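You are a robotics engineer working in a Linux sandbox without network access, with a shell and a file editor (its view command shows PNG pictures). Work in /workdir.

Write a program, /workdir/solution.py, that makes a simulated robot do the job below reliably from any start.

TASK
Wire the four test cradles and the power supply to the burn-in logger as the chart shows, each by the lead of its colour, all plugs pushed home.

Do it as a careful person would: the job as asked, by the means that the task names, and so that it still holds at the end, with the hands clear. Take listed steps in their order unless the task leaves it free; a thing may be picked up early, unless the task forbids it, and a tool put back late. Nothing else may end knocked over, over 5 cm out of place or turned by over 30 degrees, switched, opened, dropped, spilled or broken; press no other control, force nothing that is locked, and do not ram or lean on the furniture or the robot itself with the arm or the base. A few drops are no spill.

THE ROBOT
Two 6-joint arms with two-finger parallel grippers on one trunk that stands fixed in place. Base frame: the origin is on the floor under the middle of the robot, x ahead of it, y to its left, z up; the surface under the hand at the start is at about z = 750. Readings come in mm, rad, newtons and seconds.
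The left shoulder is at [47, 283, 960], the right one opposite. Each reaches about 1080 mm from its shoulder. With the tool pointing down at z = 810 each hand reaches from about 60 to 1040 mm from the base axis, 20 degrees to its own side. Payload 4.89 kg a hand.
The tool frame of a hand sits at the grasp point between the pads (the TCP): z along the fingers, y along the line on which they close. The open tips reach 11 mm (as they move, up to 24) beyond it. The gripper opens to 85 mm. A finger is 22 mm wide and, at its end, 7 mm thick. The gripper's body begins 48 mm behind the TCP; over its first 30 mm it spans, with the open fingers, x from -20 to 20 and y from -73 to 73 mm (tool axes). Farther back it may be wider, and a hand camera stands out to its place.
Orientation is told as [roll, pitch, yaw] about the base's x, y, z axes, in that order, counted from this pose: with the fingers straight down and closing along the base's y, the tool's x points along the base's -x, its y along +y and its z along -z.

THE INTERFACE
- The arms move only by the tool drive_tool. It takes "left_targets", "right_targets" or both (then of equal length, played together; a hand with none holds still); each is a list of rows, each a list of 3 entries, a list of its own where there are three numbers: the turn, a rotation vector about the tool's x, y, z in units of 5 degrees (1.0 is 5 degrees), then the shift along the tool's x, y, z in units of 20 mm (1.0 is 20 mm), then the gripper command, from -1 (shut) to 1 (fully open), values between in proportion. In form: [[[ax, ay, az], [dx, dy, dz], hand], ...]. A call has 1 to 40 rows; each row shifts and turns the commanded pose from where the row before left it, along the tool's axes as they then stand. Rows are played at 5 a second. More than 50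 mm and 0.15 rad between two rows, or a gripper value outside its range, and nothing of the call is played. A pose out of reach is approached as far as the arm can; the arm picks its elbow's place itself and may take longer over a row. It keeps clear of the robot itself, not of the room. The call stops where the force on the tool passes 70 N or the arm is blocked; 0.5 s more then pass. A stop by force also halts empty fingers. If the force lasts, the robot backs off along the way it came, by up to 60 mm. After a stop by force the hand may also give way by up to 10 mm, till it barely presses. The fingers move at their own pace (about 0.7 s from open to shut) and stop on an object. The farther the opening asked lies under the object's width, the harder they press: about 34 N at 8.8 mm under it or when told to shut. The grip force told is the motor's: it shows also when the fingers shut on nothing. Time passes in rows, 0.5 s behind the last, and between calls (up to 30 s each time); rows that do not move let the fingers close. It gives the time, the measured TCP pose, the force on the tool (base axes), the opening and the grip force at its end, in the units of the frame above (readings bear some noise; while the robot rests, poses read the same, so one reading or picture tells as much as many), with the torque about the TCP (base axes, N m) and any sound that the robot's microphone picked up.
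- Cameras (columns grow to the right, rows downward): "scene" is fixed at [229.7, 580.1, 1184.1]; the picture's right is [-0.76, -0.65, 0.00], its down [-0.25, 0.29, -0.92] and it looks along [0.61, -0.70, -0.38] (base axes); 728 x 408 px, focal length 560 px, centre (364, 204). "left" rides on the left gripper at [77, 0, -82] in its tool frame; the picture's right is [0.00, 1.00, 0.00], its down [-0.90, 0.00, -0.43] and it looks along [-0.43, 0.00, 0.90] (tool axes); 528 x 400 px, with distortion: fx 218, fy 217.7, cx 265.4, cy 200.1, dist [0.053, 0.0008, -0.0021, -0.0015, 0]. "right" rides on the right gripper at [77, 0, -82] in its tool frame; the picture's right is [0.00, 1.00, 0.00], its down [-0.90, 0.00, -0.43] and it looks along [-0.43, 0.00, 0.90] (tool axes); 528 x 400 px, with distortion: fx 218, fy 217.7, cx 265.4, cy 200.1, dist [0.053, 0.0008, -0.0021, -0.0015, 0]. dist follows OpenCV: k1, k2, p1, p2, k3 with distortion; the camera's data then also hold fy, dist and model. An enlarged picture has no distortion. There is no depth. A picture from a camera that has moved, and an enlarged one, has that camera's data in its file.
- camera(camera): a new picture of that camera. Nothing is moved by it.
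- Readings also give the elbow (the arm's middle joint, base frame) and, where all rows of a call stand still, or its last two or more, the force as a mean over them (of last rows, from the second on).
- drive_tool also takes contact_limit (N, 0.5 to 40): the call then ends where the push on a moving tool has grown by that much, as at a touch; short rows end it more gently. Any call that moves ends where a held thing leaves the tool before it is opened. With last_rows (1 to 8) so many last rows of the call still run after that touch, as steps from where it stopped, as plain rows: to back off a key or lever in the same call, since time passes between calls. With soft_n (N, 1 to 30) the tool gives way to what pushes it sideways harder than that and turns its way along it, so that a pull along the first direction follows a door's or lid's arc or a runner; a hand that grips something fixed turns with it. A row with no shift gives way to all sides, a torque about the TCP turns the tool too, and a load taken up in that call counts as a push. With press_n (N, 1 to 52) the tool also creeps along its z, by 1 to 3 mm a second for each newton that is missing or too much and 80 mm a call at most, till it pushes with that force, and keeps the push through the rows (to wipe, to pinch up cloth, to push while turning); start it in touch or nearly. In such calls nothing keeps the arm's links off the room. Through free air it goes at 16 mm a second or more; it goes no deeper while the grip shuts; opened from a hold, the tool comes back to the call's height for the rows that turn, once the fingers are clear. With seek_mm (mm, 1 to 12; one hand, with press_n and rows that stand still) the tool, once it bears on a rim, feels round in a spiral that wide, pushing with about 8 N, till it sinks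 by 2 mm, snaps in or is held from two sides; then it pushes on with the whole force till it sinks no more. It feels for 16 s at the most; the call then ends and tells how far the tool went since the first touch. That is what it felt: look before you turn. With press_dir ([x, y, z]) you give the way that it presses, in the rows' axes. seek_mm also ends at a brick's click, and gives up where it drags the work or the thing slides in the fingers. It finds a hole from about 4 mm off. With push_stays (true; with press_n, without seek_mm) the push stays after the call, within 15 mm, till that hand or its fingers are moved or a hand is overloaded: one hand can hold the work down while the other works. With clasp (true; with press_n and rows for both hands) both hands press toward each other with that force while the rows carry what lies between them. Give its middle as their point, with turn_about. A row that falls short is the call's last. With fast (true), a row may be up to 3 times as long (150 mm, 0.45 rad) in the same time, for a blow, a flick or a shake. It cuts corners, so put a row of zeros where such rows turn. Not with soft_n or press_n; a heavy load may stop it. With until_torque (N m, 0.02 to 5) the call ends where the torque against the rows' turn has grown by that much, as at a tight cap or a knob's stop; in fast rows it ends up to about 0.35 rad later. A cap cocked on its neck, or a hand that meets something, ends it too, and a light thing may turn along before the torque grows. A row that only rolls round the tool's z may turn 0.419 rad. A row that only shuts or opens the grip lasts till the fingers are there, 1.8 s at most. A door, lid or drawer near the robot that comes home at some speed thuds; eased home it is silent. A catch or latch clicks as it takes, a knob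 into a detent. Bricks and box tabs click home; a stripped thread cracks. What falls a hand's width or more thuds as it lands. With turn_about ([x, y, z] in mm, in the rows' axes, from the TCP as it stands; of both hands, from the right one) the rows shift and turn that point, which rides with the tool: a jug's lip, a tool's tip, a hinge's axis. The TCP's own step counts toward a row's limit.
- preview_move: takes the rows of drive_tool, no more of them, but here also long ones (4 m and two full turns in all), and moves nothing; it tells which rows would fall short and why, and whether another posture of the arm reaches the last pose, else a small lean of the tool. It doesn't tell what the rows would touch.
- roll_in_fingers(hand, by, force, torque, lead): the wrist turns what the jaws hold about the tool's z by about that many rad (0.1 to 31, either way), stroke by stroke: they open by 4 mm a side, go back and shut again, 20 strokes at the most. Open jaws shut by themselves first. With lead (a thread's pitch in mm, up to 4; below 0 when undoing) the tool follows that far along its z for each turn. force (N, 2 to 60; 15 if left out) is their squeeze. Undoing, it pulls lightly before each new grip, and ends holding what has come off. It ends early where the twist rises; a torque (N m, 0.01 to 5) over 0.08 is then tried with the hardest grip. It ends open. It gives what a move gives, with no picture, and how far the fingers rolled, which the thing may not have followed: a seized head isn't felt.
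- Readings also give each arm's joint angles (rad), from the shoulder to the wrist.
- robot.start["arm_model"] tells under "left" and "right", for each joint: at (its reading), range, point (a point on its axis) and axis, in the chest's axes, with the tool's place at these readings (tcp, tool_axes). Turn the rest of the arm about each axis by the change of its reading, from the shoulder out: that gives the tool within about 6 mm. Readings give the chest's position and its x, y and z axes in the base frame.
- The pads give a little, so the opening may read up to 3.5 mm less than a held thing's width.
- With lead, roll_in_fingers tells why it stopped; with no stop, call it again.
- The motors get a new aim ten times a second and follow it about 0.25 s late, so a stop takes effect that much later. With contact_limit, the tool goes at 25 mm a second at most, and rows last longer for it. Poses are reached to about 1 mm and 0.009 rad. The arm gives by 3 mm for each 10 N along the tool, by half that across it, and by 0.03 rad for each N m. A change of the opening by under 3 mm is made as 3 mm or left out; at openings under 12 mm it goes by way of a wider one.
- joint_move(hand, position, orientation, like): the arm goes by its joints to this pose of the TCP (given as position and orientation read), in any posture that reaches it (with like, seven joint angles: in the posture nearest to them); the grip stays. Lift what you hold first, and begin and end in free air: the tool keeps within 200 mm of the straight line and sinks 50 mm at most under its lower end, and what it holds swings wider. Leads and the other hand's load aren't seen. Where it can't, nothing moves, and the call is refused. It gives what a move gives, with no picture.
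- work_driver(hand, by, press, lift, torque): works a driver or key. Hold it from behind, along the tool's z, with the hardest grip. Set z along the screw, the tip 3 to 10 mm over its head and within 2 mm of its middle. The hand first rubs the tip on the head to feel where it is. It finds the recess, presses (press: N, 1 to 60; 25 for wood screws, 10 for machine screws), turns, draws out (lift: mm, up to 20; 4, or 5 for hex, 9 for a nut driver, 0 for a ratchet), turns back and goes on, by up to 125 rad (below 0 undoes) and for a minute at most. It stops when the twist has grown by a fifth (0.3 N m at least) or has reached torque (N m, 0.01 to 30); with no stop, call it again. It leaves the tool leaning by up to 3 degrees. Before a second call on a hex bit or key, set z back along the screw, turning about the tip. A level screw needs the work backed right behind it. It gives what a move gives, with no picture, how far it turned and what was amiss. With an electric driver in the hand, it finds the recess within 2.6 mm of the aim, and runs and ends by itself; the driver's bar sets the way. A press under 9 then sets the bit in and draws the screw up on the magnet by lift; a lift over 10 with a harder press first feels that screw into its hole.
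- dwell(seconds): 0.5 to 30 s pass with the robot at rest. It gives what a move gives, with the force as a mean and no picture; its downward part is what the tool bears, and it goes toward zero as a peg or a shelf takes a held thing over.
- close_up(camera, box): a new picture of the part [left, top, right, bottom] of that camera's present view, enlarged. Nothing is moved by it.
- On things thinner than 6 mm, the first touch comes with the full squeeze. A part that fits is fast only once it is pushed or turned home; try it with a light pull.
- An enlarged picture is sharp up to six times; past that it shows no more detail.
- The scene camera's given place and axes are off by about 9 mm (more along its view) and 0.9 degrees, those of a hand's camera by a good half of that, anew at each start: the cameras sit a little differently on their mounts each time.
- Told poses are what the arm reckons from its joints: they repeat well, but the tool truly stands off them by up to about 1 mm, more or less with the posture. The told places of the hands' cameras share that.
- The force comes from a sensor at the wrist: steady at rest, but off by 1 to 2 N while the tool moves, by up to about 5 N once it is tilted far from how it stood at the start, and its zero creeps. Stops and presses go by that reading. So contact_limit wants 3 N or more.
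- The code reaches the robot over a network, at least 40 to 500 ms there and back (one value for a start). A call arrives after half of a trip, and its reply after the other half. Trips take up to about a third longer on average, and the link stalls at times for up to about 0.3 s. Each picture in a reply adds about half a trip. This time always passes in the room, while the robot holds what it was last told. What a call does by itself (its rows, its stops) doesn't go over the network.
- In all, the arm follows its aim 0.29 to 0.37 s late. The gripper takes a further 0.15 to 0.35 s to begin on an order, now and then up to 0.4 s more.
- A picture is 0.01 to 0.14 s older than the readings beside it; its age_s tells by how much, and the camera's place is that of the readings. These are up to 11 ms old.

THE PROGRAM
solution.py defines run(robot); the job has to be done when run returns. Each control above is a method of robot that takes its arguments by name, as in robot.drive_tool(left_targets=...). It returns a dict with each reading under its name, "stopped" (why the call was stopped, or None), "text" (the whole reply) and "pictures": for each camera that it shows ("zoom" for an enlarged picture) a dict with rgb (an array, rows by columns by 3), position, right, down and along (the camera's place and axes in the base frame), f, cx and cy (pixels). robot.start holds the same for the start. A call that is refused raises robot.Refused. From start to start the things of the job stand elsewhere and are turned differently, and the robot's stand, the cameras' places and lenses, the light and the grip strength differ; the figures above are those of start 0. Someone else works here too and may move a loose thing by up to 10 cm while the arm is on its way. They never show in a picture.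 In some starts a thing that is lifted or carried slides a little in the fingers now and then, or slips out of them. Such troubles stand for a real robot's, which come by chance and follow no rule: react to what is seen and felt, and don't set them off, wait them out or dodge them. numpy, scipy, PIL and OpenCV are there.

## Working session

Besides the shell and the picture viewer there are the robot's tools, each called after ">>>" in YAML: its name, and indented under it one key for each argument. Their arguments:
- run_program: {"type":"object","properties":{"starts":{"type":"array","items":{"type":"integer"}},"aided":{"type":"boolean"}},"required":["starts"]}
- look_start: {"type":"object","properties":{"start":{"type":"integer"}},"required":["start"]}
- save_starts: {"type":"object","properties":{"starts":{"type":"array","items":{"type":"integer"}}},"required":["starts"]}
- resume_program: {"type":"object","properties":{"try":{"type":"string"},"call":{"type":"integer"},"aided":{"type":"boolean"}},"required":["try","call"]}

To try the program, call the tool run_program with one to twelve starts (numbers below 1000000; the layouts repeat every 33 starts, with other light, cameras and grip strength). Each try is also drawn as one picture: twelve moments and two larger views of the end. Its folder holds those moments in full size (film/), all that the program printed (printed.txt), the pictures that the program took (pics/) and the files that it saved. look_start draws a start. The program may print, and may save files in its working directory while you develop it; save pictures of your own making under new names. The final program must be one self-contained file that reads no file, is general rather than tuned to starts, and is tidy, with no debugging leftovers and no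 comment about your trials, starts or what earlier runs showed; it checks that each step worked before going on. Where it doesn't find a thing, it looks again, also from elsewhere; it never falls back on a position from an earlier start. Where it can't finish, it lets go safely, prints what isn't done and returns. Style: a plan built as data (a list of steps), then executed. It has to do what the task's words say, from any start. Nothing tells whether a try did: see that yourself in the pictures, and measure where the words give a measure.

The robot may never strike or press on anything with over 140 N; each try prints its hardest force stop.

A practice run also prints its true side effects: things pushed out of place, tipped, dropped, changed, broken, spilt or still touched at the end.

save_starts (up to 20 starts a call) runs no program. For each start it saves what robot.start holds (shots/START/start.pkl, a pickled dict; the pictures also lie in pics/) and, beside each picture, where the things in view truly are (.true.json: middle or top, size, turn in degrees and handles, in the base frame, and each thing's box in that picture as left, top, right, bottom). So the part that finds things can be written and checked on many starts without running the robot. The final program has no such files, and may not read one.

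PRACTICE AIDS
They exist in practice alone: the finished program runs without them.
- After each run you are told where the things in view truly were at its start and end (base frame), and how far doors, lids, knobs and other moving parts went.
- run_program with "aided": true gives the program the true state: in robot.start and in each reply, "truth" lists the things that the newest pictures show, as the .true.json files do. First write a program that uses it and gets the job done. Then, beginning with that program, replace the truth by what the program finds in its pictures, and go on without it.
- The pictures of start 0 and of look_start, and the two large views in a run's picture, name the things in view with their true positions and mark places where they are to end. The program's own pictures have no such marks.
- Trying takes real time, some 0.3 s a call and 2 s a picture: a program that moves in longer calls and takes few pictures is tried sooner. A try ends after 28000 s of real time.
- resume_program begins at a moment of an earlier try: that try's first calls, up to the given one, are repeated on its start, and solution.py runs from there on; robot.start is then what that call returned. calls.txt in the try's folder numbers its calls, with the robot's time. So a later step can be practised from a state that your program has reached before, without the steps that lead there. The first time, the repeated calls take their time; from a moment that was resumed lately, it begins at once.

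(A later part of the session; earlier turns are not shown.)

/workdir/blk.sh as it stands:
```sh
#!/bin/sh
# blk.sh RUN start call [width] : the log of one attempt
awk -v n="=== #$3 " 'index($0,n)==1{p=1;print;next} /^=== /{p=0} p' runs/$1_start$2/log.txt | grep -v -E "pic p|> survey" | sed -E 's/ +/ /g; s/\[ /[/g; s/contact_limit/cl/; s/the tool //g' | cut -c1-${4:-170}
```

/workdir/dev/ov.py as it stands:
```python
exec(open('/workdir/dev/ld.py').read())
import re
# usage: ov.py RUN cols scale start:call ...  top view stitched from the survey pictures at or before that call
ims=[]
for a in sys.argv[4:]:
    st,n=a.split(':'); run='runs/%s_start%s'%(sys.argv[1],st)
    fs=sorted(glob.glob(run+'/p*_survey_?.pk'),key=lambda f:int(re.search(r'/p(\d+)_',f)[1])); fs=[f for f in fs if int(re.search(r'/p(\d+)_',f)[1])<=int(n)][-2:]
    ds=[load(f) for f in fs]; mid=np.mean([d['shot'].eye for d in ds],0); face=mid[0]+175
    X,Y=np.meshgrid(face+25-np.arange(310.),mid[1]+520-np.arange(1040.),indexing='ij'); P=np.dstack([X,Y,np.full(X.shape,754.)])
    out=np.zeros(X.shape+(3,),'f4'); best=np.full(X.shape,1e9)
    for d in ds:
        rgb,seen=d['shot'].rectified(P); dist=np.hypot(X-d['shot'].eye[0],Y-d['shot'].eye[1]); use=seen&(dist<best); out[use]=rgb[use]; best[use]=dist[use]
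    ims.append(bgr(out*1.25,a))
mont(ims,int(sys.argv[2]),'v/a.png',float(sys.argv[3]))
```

View /workdir/v/a.png

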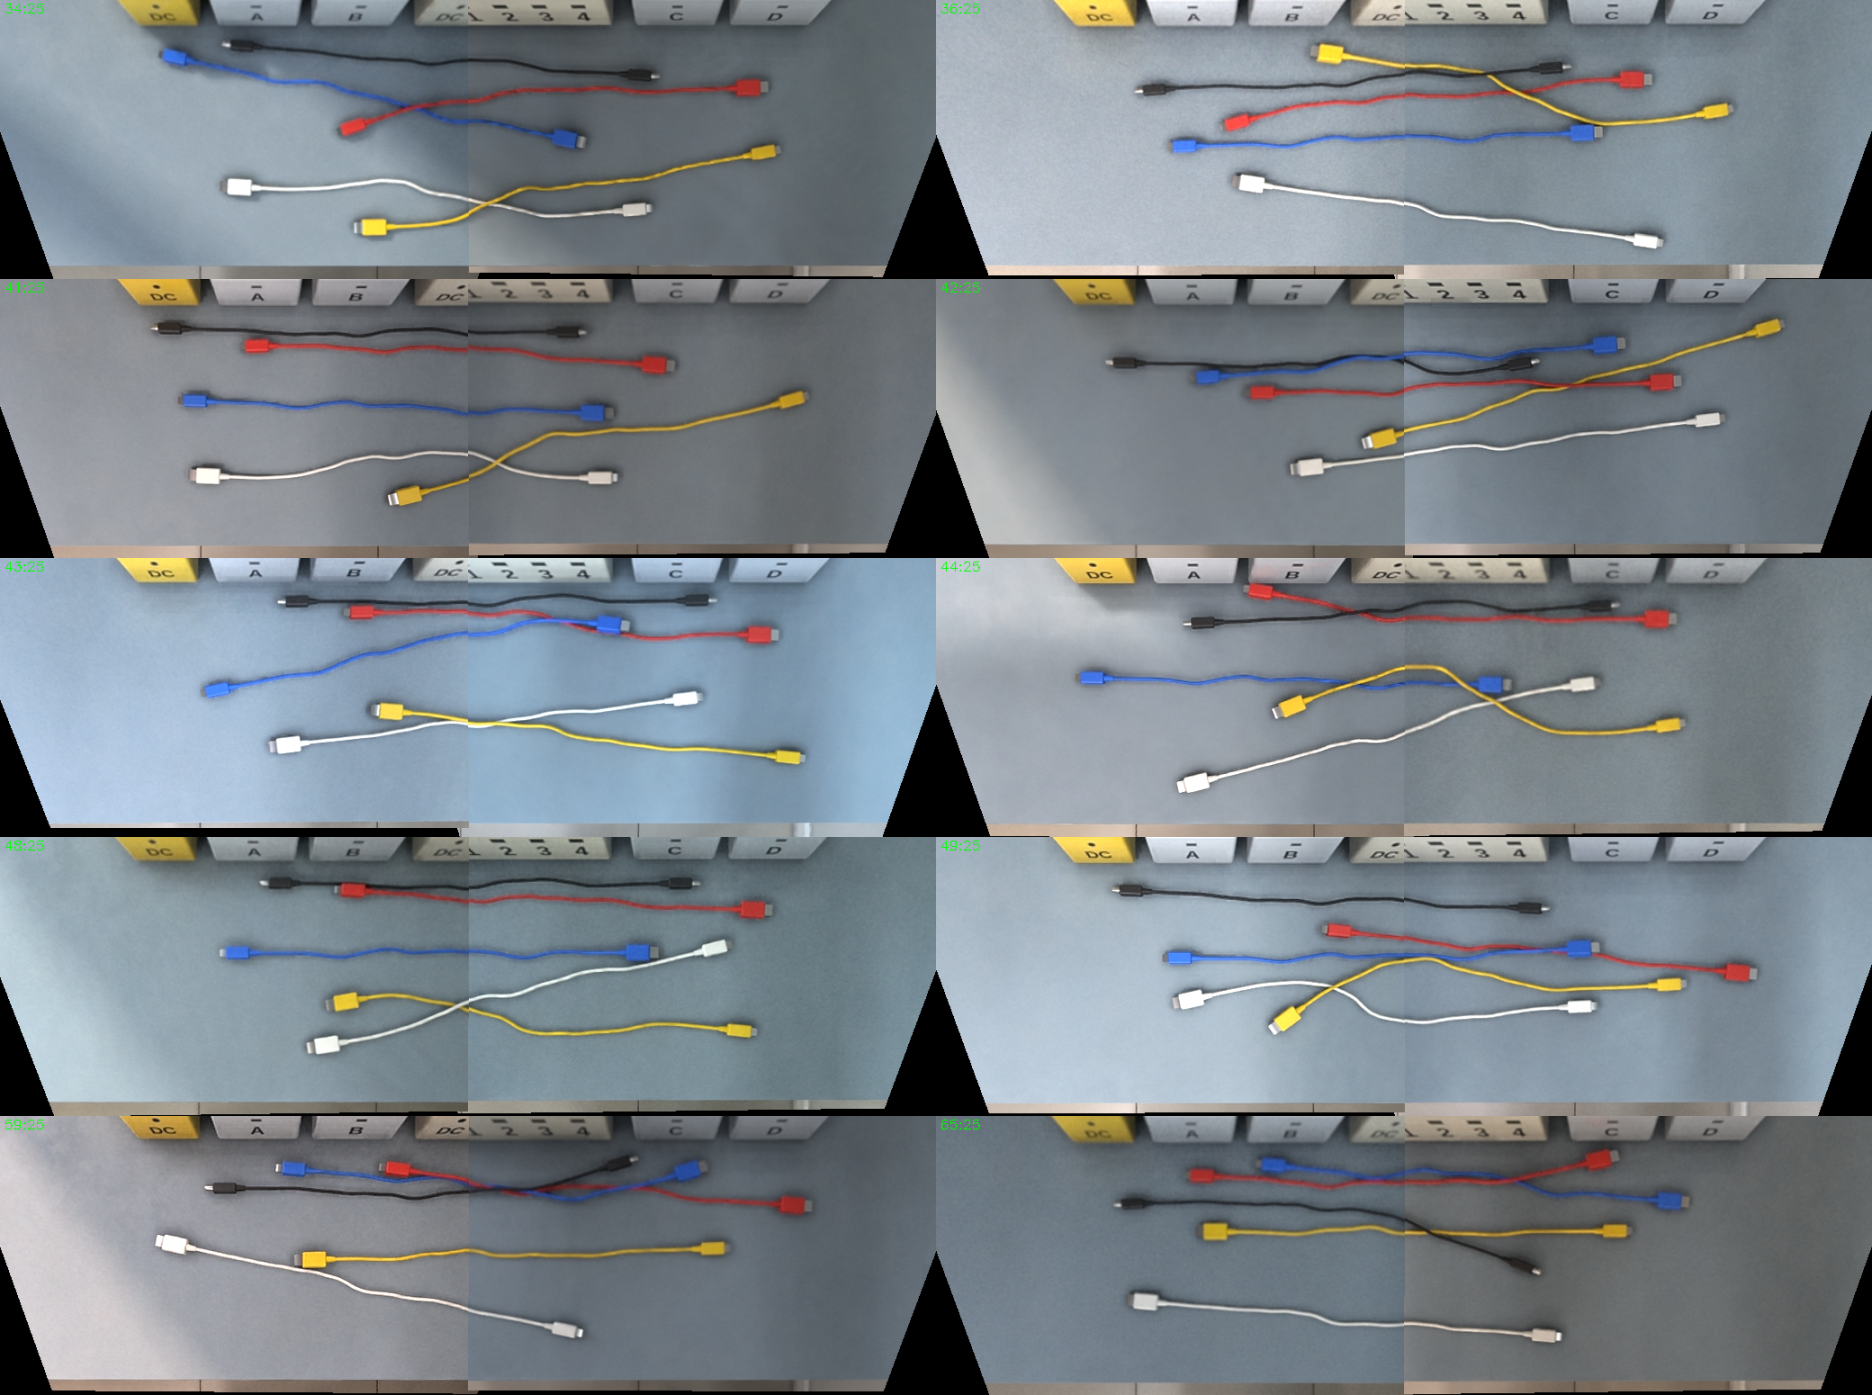

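```bash
cd /workdir; ./blk.sh 015 34 71 230 | sed -n '5,42p'; python dev/ov.py 015 2 0.9 34:999 40:999 41:999 48:999 52:999 65:999
```

```text
> grip (0.2s) left FIRM w11 open17.5 [821. 219.4 777.8] [-17. 0. 84.] h0 cost 11.5
 #74 147.5 l 14 [821.8, 219.3, 832.8] [-17.1 -0.1 84.1] F [0.2, 0.8, 1.2] gap 17.7 0.0 
 #75 150.4 l 2 [821.3, 219.6, 783.9] [-17.1 -0.1 84.1] F [0.6, 0.5, 1.1] gap 17.7 0.0 {'cl': 6.0} 
 #76 152.3 l 4 [821.3, 219.7, 777.3] [-17.1 -0.1 84.1] F [1.0, 0.5, 2.3] gap 17.7 0.1 {'cl': 6.0} stopped in row 4 (left hand): the force on changed by as much as w 
 #77 153.4 l 1 [820.9, 219.5, 777.2] [-16.8 0.1 84.1] F [1.7, 1.2, 3.5] gap 17.7 0.1 {'cl': 6.0} 
 #78 154.9 l 2 [820.6, 219.4, 776.6] [-16.7 0.1 84.1] F [0.1, -0.1, 2.2] gap 12.3 0.3 
 #79 157.0 l 6 [807.3, 220.8, 775.6] [-8.6 0.2 83.7] F [1.8, -0.1, 3.2] gap 12.3 0.0 {'cl': 15} 
 #80 158.7 l 2 [807.5, 220.8, 775.7] [-8.6 0.1 83.7] F [0.9, 0.4, 3.8] gap 11.1 37.6 
> took 11.1 ground -0.6
 #81 161.9 l 2 [807.4, 220.9, 831.8] [-8.6 0.2 83.7] F [0.3, 0.6, 0.0] gap 11.1 37.4 {'cl': 6.0} 
 #82 163.7 l 1 [784.7, 220.8, 832.0] [-8.6 0.2 83.7] F [0.6, 0.6, 0.8] gap 11.1 37.9 {'cl': 6.0} 
 #83 168.2 l 12 [779.8, 309.9, 830.1] [0. 0.3 0. ] F [0.0, -0.1, 0.8] gap 11.1 37.9 {'cl': 6.0} 
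 #84 170.4 l 1 [809.6, 309.3, 817.0] [0. 0.3 0. ] F [-0.2, 0.2, 0.5] gap 11.1 37.5 {'cl': 6.0} 
 #85 171.8 l 1 [822.9, 309.4, 812.8] [0. 0.3 0. ] F [0.0, 0.3, 0.2] gap 11.1 37.3 {'cl': 6.0} 
> push [-14.68 0. 22.06] 0.1
 #86 173.3 l 3 [826.1, 309.3, 812.8] [0.2 0.1 0. ] F [-6.2, -0.1, 2.3] gap 11.1 37.8 
 #87 175.7 l 10 [833.8, 309.4, 812.7] [0.2 0.5 0. ] F [-0.7, 1.0, 0.2] gap 10.8 38.1 {'cl': 15} stopped in row 8 (left hand): the force on changed by as much as w ['heard: snap']
 #88 177.5 l 7 [834.3, 309.4, 812.4] [0.1 0.4 0. ] F [-0.9, 0.4, -0.8] gap 10.8 37.5 {'cl': 25} stopped in row 6 (left hand): the force on changed by as much as w 
 #89 179.0 l 3 [823.0, 309.8, 813.5] [0. -0.1 0. ] F [0.4, 0.2, 0.6] gap 10.8 37.2 ['heard: pop']
> hold [-14.7 0. 22.1] 0.1 -> [-14.3 0. 15.2] -12.9
 #91 181.9 l 6 [821.1, 309.8, 803.3] [0.1 -12.6 0. ] F [-14.8, 0.7, 3.7] gap 10.8 37.4 
 #92 183.8 l 12 [825.8, 309.6, 800.0] [-0.1 -12.3 0. ] F [0.4, 0.9, -2.0] gap 10.8 38.0 {'cl': 20} stopped in row 6 (left hand): the force on changed by as much as w 
 #93 184.9 l 1 [825.3, 309.6, 800.4] [-0.1 -13. -0.1] F [-0.9, 0.4, -12.0] gap 10.8 38.4 
 #94 202.2 l 10 [826.2, 308.9, 797.3] [-0.3 -15.2 1. ] F [-8.2, -8.4, 2.3] gap 11.1 38.2 {'press_n': 25, 'seek_mm': 4} ['the left tool went since the first touch: [0.8, -0.4, -3.3]']
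 #95 203.7 l 2 [821.0, 313.3, 795.4] [0.1 -15. 1.3] F [0.8, 0.3, 1.0] gap 11.1 38.1 
 #96 206.4 l 9 [827.1, 308.9, 812.2] [0. 0.5 0.5] F [-3.7, 0.7, 0.9] gap 11.1 37.8 
 #97 208.2 l 10 [827.5, 308.9, 812.1] [0. 0.7 0. ] F [0.2, 0.5, 0.0] gap 10.8 37.4 {'cl': 20} stopped in row 5 (left hand): the force on changed by as much as w 
 #98 209.3 l 1 [827.2, 309.3, 812.2] [0. -0.3 -0.1] F [-4.3, -0.7, -0.7] gap 10.8 37.1 
 #99 224.8 l 10 [830.6, 309.8, 807.0] [-0.5 3. -0.4] F [-1.4, 0.2, 2.1] gap 10.8 38.0 {'press_n': 25, 'seek_mm': 6} stopped in row 10 (left hand): it sank and bears again, or is held from two ['the left tool went since the first t
 #100 226.1 l 2 [824.8, 310.3, 807.2] [-0.5 3.2 -0.4] F [0.6, 0.0, -0.2] gap 10.8 37.6 
> hold [-14.7 0. 22.1] 0.1 -> [-14.6 0. 13.5] -2.9
 #102 228.7 l 4 [827.4, 309.5, 803.7] [0. -2.7 0.1] F [-1.5, 0.2, 1.7] gap 10.8 37.5 
 #103 230.5 l 10 [828.4, 309.4, 803.8] [0.2 -2.5 0.1] F [-1.1, 0.7, 1.9] gap 10.8 38.3 {'cl': 20} stopped in row 5 (left hand): the force on changed by as much as w 
 #104 231.6 l 1 [828.2, 309.4, 803.4] [0. -3.3 0.1] F [0.1, 1.6, 2.3] gap 10.8 37.5 
 #105 245.3 l 10 [831.4, 310.8, 807.3] [-0.8 4.7 -2.3] F [-1.8, 0.0, 1.8] gap 10.8 38.1 {'press_n': 25, 'seek_mm': 6} stopped in row 10 (left hand): it sank and bears again, or is held from two ['the left tool went since the first
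 #106 246.6 l 2 [824.6, 310.7, 807.1] [-0.9 4.7 -2.3] F [0.3, 0.5, 0.4] gap 10.8 37.8 
> pushed False front at [-17.3 0.2 -7. ]
 #107 248.6 l 1 [799.3, 310.6, 814.9] [-0.9 4.7 -2.3] F [0.1, 0.4, 0.1] gap 10.8 37.4 {'cl': 6.0} 
```

View /workdir/v/a.png

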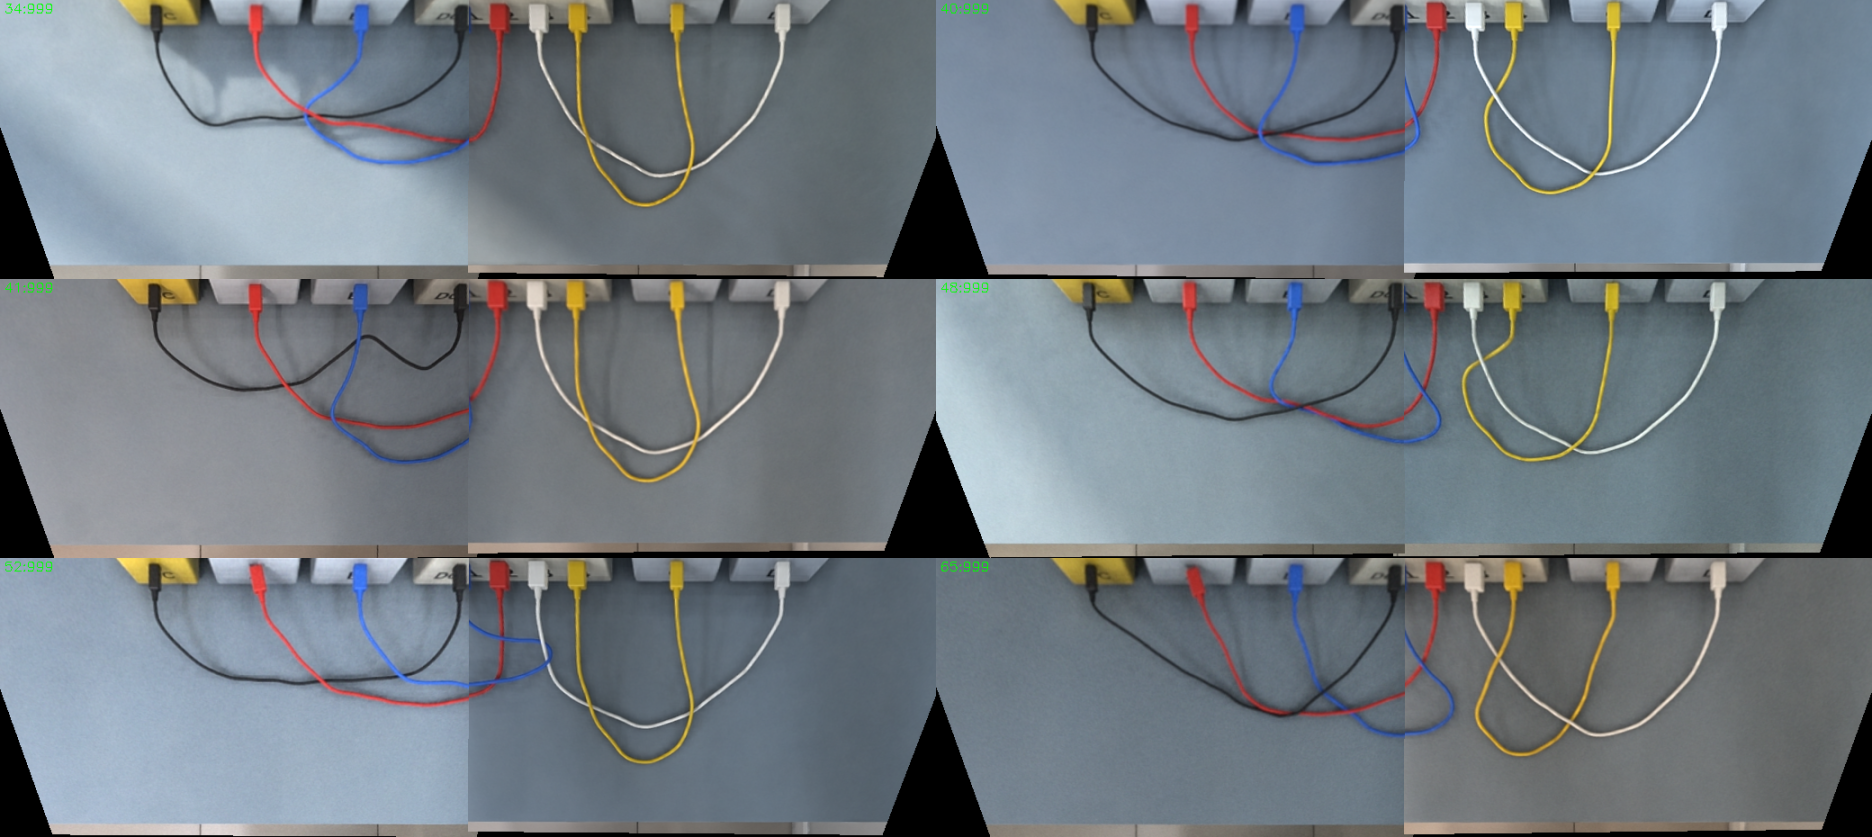

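```bash
cd /workdir; ls; wc -l src/*.py dev/*.py; cat src/10_core.py src/20_calib.py
```

```text
blk.sh
dev
lg.sh
mk.sh
montage.py
pics
pk.py
runs
shots
sm.py
solution.py
src
start0
tr.py
v
   266 src/10_core.py
   105 src/20_calib.py
   203 src/30_bench.py
   183 src/40_row.py
    77 src/50_grips.py
    74 src/60_held.py
   483 src/70_job.py
    73 dev/base.py
    18 dev/c1.py
    28 dev/c2.py
    31 dev/c3.py
    19 dev/c4.py
    16 dev/c5.py
    17 dev/c6.py
    19 dev/c7.py
    29 dev/d1.py
    14 dev/e1.py
    25 dev/e2.py
    18 dev/e3.py
    16 dev/e4.py
    17 dev/e5.py
    22 dev/e6.py
     9 dev/e7.py
    49 dev/e8.py
    73 dev/f1.py
    41 dev/f2.py
    44 dev/g1.py
    15 dev/g2.py
    11 dev/h1.py
    19 dev/h2.py
    93 dev/hooks.py
    12 dev/l1.py
    25 dev/ld.py
    14 dev/ov.py
    12 dev/s1.py
    12 dev/s2.py
    10 dev/s3.py
    10 dev/s4.py
     6 dev/s5.py
    19 dev/s6.py
    26 dev/t1.py
    10 dev/t2.py
     7 dev/v1.py
    23 dev/vf.py
  2293 total
"""Wire the four test cradles and the power supply to the burn-in logger.

The hand cameras are first calibrated against the fingers they ride with. They then find the
sockets, read the chart and map the leads, and from that a list of steps is built. Each step takes
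one plug, measures how it sits in the fingers and pushes it into its socket until it snaps home. A
plug that cannot be taken or carried as it lies is first moved to a free spot.

Lengths are in mm and angles in degrees; places are in the base frame unless a name says otherwise.
"""
import functools
import itertools
import math
from collections import Counter, defaultdict, namedtuple

import cv2
import numpy as np
from scipy.ndimage import distance_transform_edt, gaussian_filter, map_coordinates, maximum_filter
from scipy.optimize import least_squares, linear_sum_assignment
from scipy.spatial.transform import Rotation
from scipy.stats import theilslopes

BENCH_Z = 750.0
SIDES = {"left": 1, "right": -1}


class Trouble(Exception):
    """A step that did not work out."""


# ---------------------------------------------------------------------------------------- geometry

TOOL_DOWN = np.diag([-1.0, 1.0, -1.0])
UP = np.array([0.0, 0.0, 1.0])


def turn(roll=0.0, pitch=0.0, yaw=0.0):
    return Rotation.from_euler("xyz", [roll, pitch, yaw], degrees=True).as_matrix()


def heading(yaw):
    return np.array([math.cos(math.radians(yaw)), math.sin(math.radians(yaw))])


def bearing(vector):
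    return math.degrees(math.atan2(vector[1], vector[0]))


def wrap(angle):
    return (angle + 180.0) % 360.0 - 180.0


def grid(xs, ys):
    """All pairs of xs and ys, as rows."""
    return np.stack(np.meshgrid(xs, ys, indexing="ij"), -1).reshape(-1, 2)


class Pose:
    """A place of the tool, with its roll, pitch and yaw counted from fingers straight down."""

    def __init__(self, at, roll=0.0, pitch=0.0, yaw=0.0):
        self.at = np.array(at, float)
        self.angles = np.array([roll, pitch, yaw], float)
        self.axes = turn(roll, pitch, yaw) @ TOOL_DOWN

    @classmethod
    def putting(cls, tool_point, at, roll=0.0, pitch=0.0, yaw=0.0):
        """The pose that brings a point of the tool frame to a place."""
        return cls(at - turn(roll, pitch, yaw) @ TOOL_DOWN @ tool_point, roll, pitch, yaw)

    def shifted(self, by):
        return Pose(self.at + by, *self.angles)

    def world(self, tool_points):
        return self.at + np.asarray(tool_points) @ self.axes.T


class Shot:
    """An undistorted picture with the place and axes (right, down, along) of its camera."""

    def __init__(self, picture, eye, axes):
        self.rgb = np.asarray(picture["rgb"], np.float32)
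        self.f = picture["f"]
        self.centre = np.array([picture["cx"], picture["cy"]])
        self.eye, self.axes = eye, axes

    def project(self, points):
        seen = (points - self.eye) @ self.axes
        return self.f * seen[..., :2] / np.maximum(seen[..., 2:], 1.0) + self.centre

    def ray(self, pixel):
        return self.axes @ np.append((pixel - self.centre) / self.f, 1.0)

    def shows(self, pixels):
        return ((pixels >= 1) & (pixels <= np.array(self.rgb.shape[1::-1]) - 2)).all(-1)

    def clear_of_fingers(self, points):
        seen = (points - self.eye) @ self.axes
        return seen[..., 1] < 0.13 * seen[..., 2]

    def rectified(self, points, smooth=False):
        """The colours at a 2-D array of points, and which of them lie in the picture."""
        pixels = self.project(points).astype(np.float32)
        rgb = self.rgb
        if smooth:
            rgb = cv2.GaussianBlur(rgb, (0, 0), 0.3 * self.f / (self.eye[2] - BENCH_Z))
        return cv2.remap(rgb, pixels, None, cv2.INTER_LINEAR, borderMode=cv2.BORDER_REPLICATE), self.shows(pixels)


# ------------------------------------------------------------------------------------------- robot

CAMERA_EYE = np.array([77.0, 0.0, -82.3])
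CAMERA_AXES = np.array([[0.0, 1.0, 0.0], [-0.90283, 0.0, -0.43], [-0.43, 0.0, 0.90283]]).T
FULL_GAP = 85.0


def finger_length(gap):
    """How far the finger tips stand beyond the TCP."""
    return math.sqrt(56.9 ** 2 - (gap / 2 - 5.87) ** 2) - 32.6


class Hand:
    """One arm with its gripper and camera."""

    def __init__(self, rig, name):
        self.rig, self.name, self.side = rig, name, SIDES[name]
        self.aim = self.pose
        self.asked_gap = FULL_GAP
        self.eye, self.eye_axes = CAMERA_EYE, CAMERA_AXES
        self.lens = rig.robot.start["pictures"][name]
        model = rig.robot.start["arm_model"][name]
        joints = np.array(model["point"]) + rig.reading["chest position"]
        hinge = np.array(model["axis"][1])
        tool = np.array(model["tcp"]) + rig.reading["chest position"]
        self.shoulder = joints[0]
        self.sideways = hinge @ (tool - joints[0])
        self.length = sum(np.linalg.norm(np.cross(joints[k] - joints[j], hinge))
                          for j, k in ((1, 3), (3, 4)))
        self.wrist_link = abs((joints[6] - joints[5]) @ model["axis"][5])
        self.wrist_back = abs((tool - joints[5]) @ model["axis"][6])

    @property
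    def pose(self):
        reading = self.rig.reading
        return Pose(reading[self.name + "_position"], *np.degrees(reading[self.name + "_orientation"]))

    @property
    def gap(self):
        return self.rig.reading[self.name + "_finger_gap"]

    @property
    def force(self):
        return np.array(self.rig.reading[self.name + "_wrist_force"])

    def spare_reach(self, pose):
        """By how much the arm could stretch beyond this pose; negative if it cannot take it."""
        wrist = pose.at - self.wrist_back * pose.axes[:, 2] - self.shoulder
        swing = bearing(wrist) - math.degrees(math.asin(self.sideways / math.hypot(*wrist[:2])))
        if abs(pose.angles[2] - swing) > 165:
            return -100.0
        hinge = np.append(heading(swing + 90), 0.0)
        link = np.cross(pose.axes[:, 2], hinge)
        forearm_end = wrist - self.sideways * hinge - self.wrist_link * link / np.linalg.norm(link)
        return self.length - np.linalg.norm(forearm_end)

    def wrist_yaw(self, at, yaw):
        """That turn of a heading which lies within the wrist's range at this place."""
        swing = bearing(at[:2] - self.shoulder[:2]) + self.side * 9
        return swing + wrap(yaw - swing)

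    def rows(self, way, step):
        """The rows that lead from the present aim through the poses of the way."""
        rows, at = [], self.aim
        for goal in way:
            start = at
            count = max(1, math.ceil(np.linalg.norm(goal.at - start.at) / step),
                        math.ceil(np.linalg.norm(goal.angles - start.angles) / 7.5))
            for share in np.arange(1, count + 1) / count:
                then = Pose(start.at + share * (goal.at - start.at),
                            *(start.angles + share * (goal.angles - start.angles)))
                spin = Rotation.from_matrix(at.axes.T @ then.axes).as_rotvec(degrees=True)
                rows.append([(spin / 5).tolist(), (at.axes.T @ (then.at - at.at) / 20).tolist(),
                             self.grip_command()])
                at = then
        return rows

    def grip_command(self):
        return float(2 * self.asked_gap / FULL_GAP - 1)

    def still(self, count):
        return [[[0.0] * 3, [0.0] * 3, self.grip_command()] for _ in range(count)]

    def move(self, *way, step=45.0, **options):
        """Go through the poses; tells whether the move ran to its end."""
        return self.rig.move({self: way}, step, **options)

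    def grip(self, gap):
        self.asked_gap = gap
        self.rig.drive({self: self.still(2)})

    def picture(self, box):
        """An enlarged picture of a box of the camera's view."""
        height, width = self.lens["rgb"].shape[:2]
        box = np.clip(np.round(box), 0, [width, height, width, height]).astype(int)
        if min(box[2:] - box[:2]) < 20:
            raise Trouble("the place is out of the camera's view")
        return self.rig.call("close_up", camera=self.name, box=box.tolist())["pictures"]["zoom"]

    def shot(self, box):
        picture, pose = self.picture(box), self.pose
        return Shot(picture, pose.world(self.eye), pose.axes @ self.eye_axes)

    def look(self, points):
        """A shot that frames these points."""
        pose = self.pose
        seen = (np.asarray(points) - pose.world(self.eye)) @ pose.axes @ self.eye_axes
        seen = seen[:, :2] / seen[:, 2:]
        seen *= 1 + self.lens["dist"][0] * (seen ** 2).sum(1, keepdims=True)
        pixels = self.lens["f"] * seen + [self.lens["cx"], self.lens["cy"]]
        return self.shot(np.concatenate([pixels.min(0), pixels.max(0)]))


class Rig:
    """The robot, its newest readings and the sounds that it has heard."""

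    def __init__(self, robot):
        self.robot = robot
        self.reading = dict(robot.start)
        self.sounds = []
        self.hands = [Hand(self, name) for name in SIDES]

    def other(self, hand):
        return self.hands[hand is self.hands[0]]

    def call(self, control, **arguments):
        reply = getattr(self.robot, control)(**arguments)
        self.reading.update(reply)
        self.sounds += [line for line in reply["text"].splitlines() if line.startswith("heard")]
        return reply

    def drive(self, rows, **options):
        """Play rows for one hand or both; tells whether all of them were played."""
        count = max(map(len, rows.values()))
        rows = {hand: own + hand.still(count - len(own)) for hand, own in rows.items()}
        for first in range(0, count, 40):
            part = {hand.name + "_targets": own[first:first + 40] for hand, own in rows.items()}
            if self.call("drive_tool", **part, **options)["stopped"]:
                for hand in rows:
                    hand.aim = hand.pose
                return False
        return True

    def move(self, ways, step=45.0, **options):
        """Lead each hand through its poses. The aim is kept in step with what the arm reads."""
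        if not self.drive({hand: hand.rows(way, step) for hand, way in ways.items()}, **options):
            return False
        arrived = True
        for hand, way in ways.items():
            goal, pose = way[-1], hand.pose
            if np.linalg.norm(pose.at - goal.at) > 4:
                hand.aim, arrived = pose, False
            else:
                hand.aim = Pose(goal.at + 0.4 * (pose.at - goal.at),
                                *(goal.angles + 0.4 * wrap(pose.angles - goal.angles)))
        return arrived


# ------------------------------------------------------------------------------- camera calibration

# Edges of a finger pad: both ends as (x, y beyond the inner face, z behind the tip), the way out of
# the pad's face, and whether the picture grows brighter (1), darker (-1) or either (0) that way.
PAD_EDGES = [
    ((11.0, 1.47, 5.0), (11.0, 1.47, 34.0), (0, -1, 0), -1),
    ((11.0, 6.53, 12.0), (11.0, 6.53, 28.0), (0, 1, 0), -1),
    ((11.0, 2.5, 37.19), (11.0, 5.5, 37.19), (0, 0, -1), -1),
    ((11.0, 1.0, 3.15), (11.0, 5.5, 3.15), (0, 0, 1), 0),
    ((5.0, -0.15, 0.0), (-5.0, -0.15, 0.0), (0, 0, 1), 1),
    ((-10.65, -0.15, 6.0), (-10.65, -0.15, 33.0), (-1, 0, 0), 1),
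]


class PadOutline:
    """Points along the edges of both pads, to be matched with one picture of them."""

    def __init__(self, picture, gap):
        self.shot = Shot(picture, CAMERA_EYE, CAMERA_AXES)
        self.grey = gaussian_filter(self.shot.rgb.mean(2), 1.0)
        rows = []
        for side, (first, last, out, sign) in itertools.product((1, -1), PAD_EDGES):
            mirror = np.array([1, side, 1])
            ends = (np.array([first, last]) * [1, 1, -1] + [0, gap / 2, finger_length(gap)]) * mirror
            rows += [(*point, *(ends[1] - ends[0]) / 20, *out * mirror, sign)
                     for point in np.linspace(*ends, 12)]
        self.points, self.along, self.out, self.sign = np.split(np.array(rows), [3, 6, 9], 1)

    def pixels(self, mount, points):
        self.shot.eye, self.shot.axes = mounted(mount)
        return self.shot.project(points)

    def normals(self, mount):
        at = self.pixels(mount, self.points)
        normal = (self.pixels(mount, self.points + self.along) - at)[:, ::-1] * [1, -1]
        normal /= np.linalg.norm(normal, axis=1, keepdims=True)
        outward = self.pixels(mount, self.points + self.out) - at
        return at, normal * np.sign((normal * outward).sum(1, keepdims=True))

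    def contrast(self, shifts):
        """How well the outline lies on edges of the picture for each shift of the camera."""
        _, normal = self.normals(np.zeros(6))
        light = np.log(self.grey + 10)
        slope = np.dstack([gaussian_filter(light, 2.0, order=order) for order in ((0, 1), (1, 0))])
        at = self.pixels(np.zeros(6), self.points - shifts[:, None]).astype(np.float32)
        rise = (cv2.remap(slope, at, None, cv2.INTER_LINEAR) * normal).sum(2)
        sign = self.sign.ravel()
        return np.clip(np.where(sign == 0, abs(rise), rise * sign), -0.05, 0.06).sum(1)

    def match(self, mount, reach):
        """Find the edge next to each point; gives the distances to them as a function of the mount."""
        at, normal = self.normals(mount)
        offsets = np.arange(-reach - 1, reach + 1.01, 0.5)
        line = at[:, None] + normal[:, None] * offsets[:, None]
        profile = map_coordinates(self.grey, [line[..., 1], line[..., 0]], order=1, mode="nearest")
        rise = profile[:, 2:] - profile[:, :-2]
        rise = np.where(self.sign == 0, abs(rise), rise * self.sign)
        best = 1 + rise[:, 1:-1].argmax(1)
        before, peak, after = (rise[np.arange(len(at)), best + k] for k in (-1, 0, 1))
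        fine = np.clip(0.5 * (before - after) / np.minimum(before - 2 * peak + after, -1e-6), -1, 1)
        edge = at + normal * (offsets[best + 1] + 0.5 * fine)[:, None]
        found = (peak > 2.5) & self.shot.shows(at)
        return lambda trial: ((self.pixels(trial, self.points) - edge) * normal).sum(1)[found]


def mounted(mount):
    """The camera's place and axes in the tool frame for a shift (mm) and a turn (degrees)."""
    return CAMERA_EYE + mount[:3], CAMERA_AXES @ Rotation.from_rotvec(mount[3:], degrees=True).as_matrix()


def fit_mount(outlines):
    """The camera's mount that fits the pads best, and the share of their points that it explains."""
    across = np.arange(-11.0, 11.1)
    shifts = np.array(list(itertools.product(across, across, np.arange(-24.0, 24.1, 2.0)))) @ CAMERA_AXES.T
    mount = np.append(shifts[sum(outline.contrast(shifts) for outline in outlines).argmax()], np.zeros(3))
    for reach in (7, 4, 2.5):
        matches = [outline.match(mount, reach) for outline in outlines]
        fit = least_squares(lambda trial: np.concatenate([match(trial) for match in matches]),
                            mount, loss="cauchy", f_scale=0.5, max_nfev=15)
        mount = fit.x
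    return mount, (abs(fit.fun) < 0.7).sum() / sum(len(outline.points) for outline in outlines)


def calibrate_cameras(rig):
    """Find how each camera sits on its hand, with the fingers held against a plain background."""
    waiting = list(rig.hands)
    for x, y, pitch in ((450, 350, 22), (430, 300, 32), (520, 300, 5), (480, 240, 15)):
        outlines = {hand: [] for hand in waiting}
        for gap, box in ((FULL_GAP, (75, 170, 455, 400)), (45.0, (135, 185, 395, 380))):
            for hand in waiting:
                hand.asked_gap = gap
            rig.move({hand: [Pose([x, hand.side * y, 1020], pitch=pitch)] for hand in waiting})
            rig.drive({hand: hand.still(4) for hand in waiting})
            for hand in waiting:
                outlines[hand].append(PadOutline(hand.picture(box), hand.gap))
        for hand, views in outlines.items():
            mount, share = fit_mount(views)
            if share > 0.6 and np.linalg.norm(mount[3:]) < 2.5:
                hand.eye, hand.eye_axes = mounted(mount)
                waiting.remove(hand)
        if not waiting:
            return
    raise Trouble("the hand cameras could not be calibrated")
```

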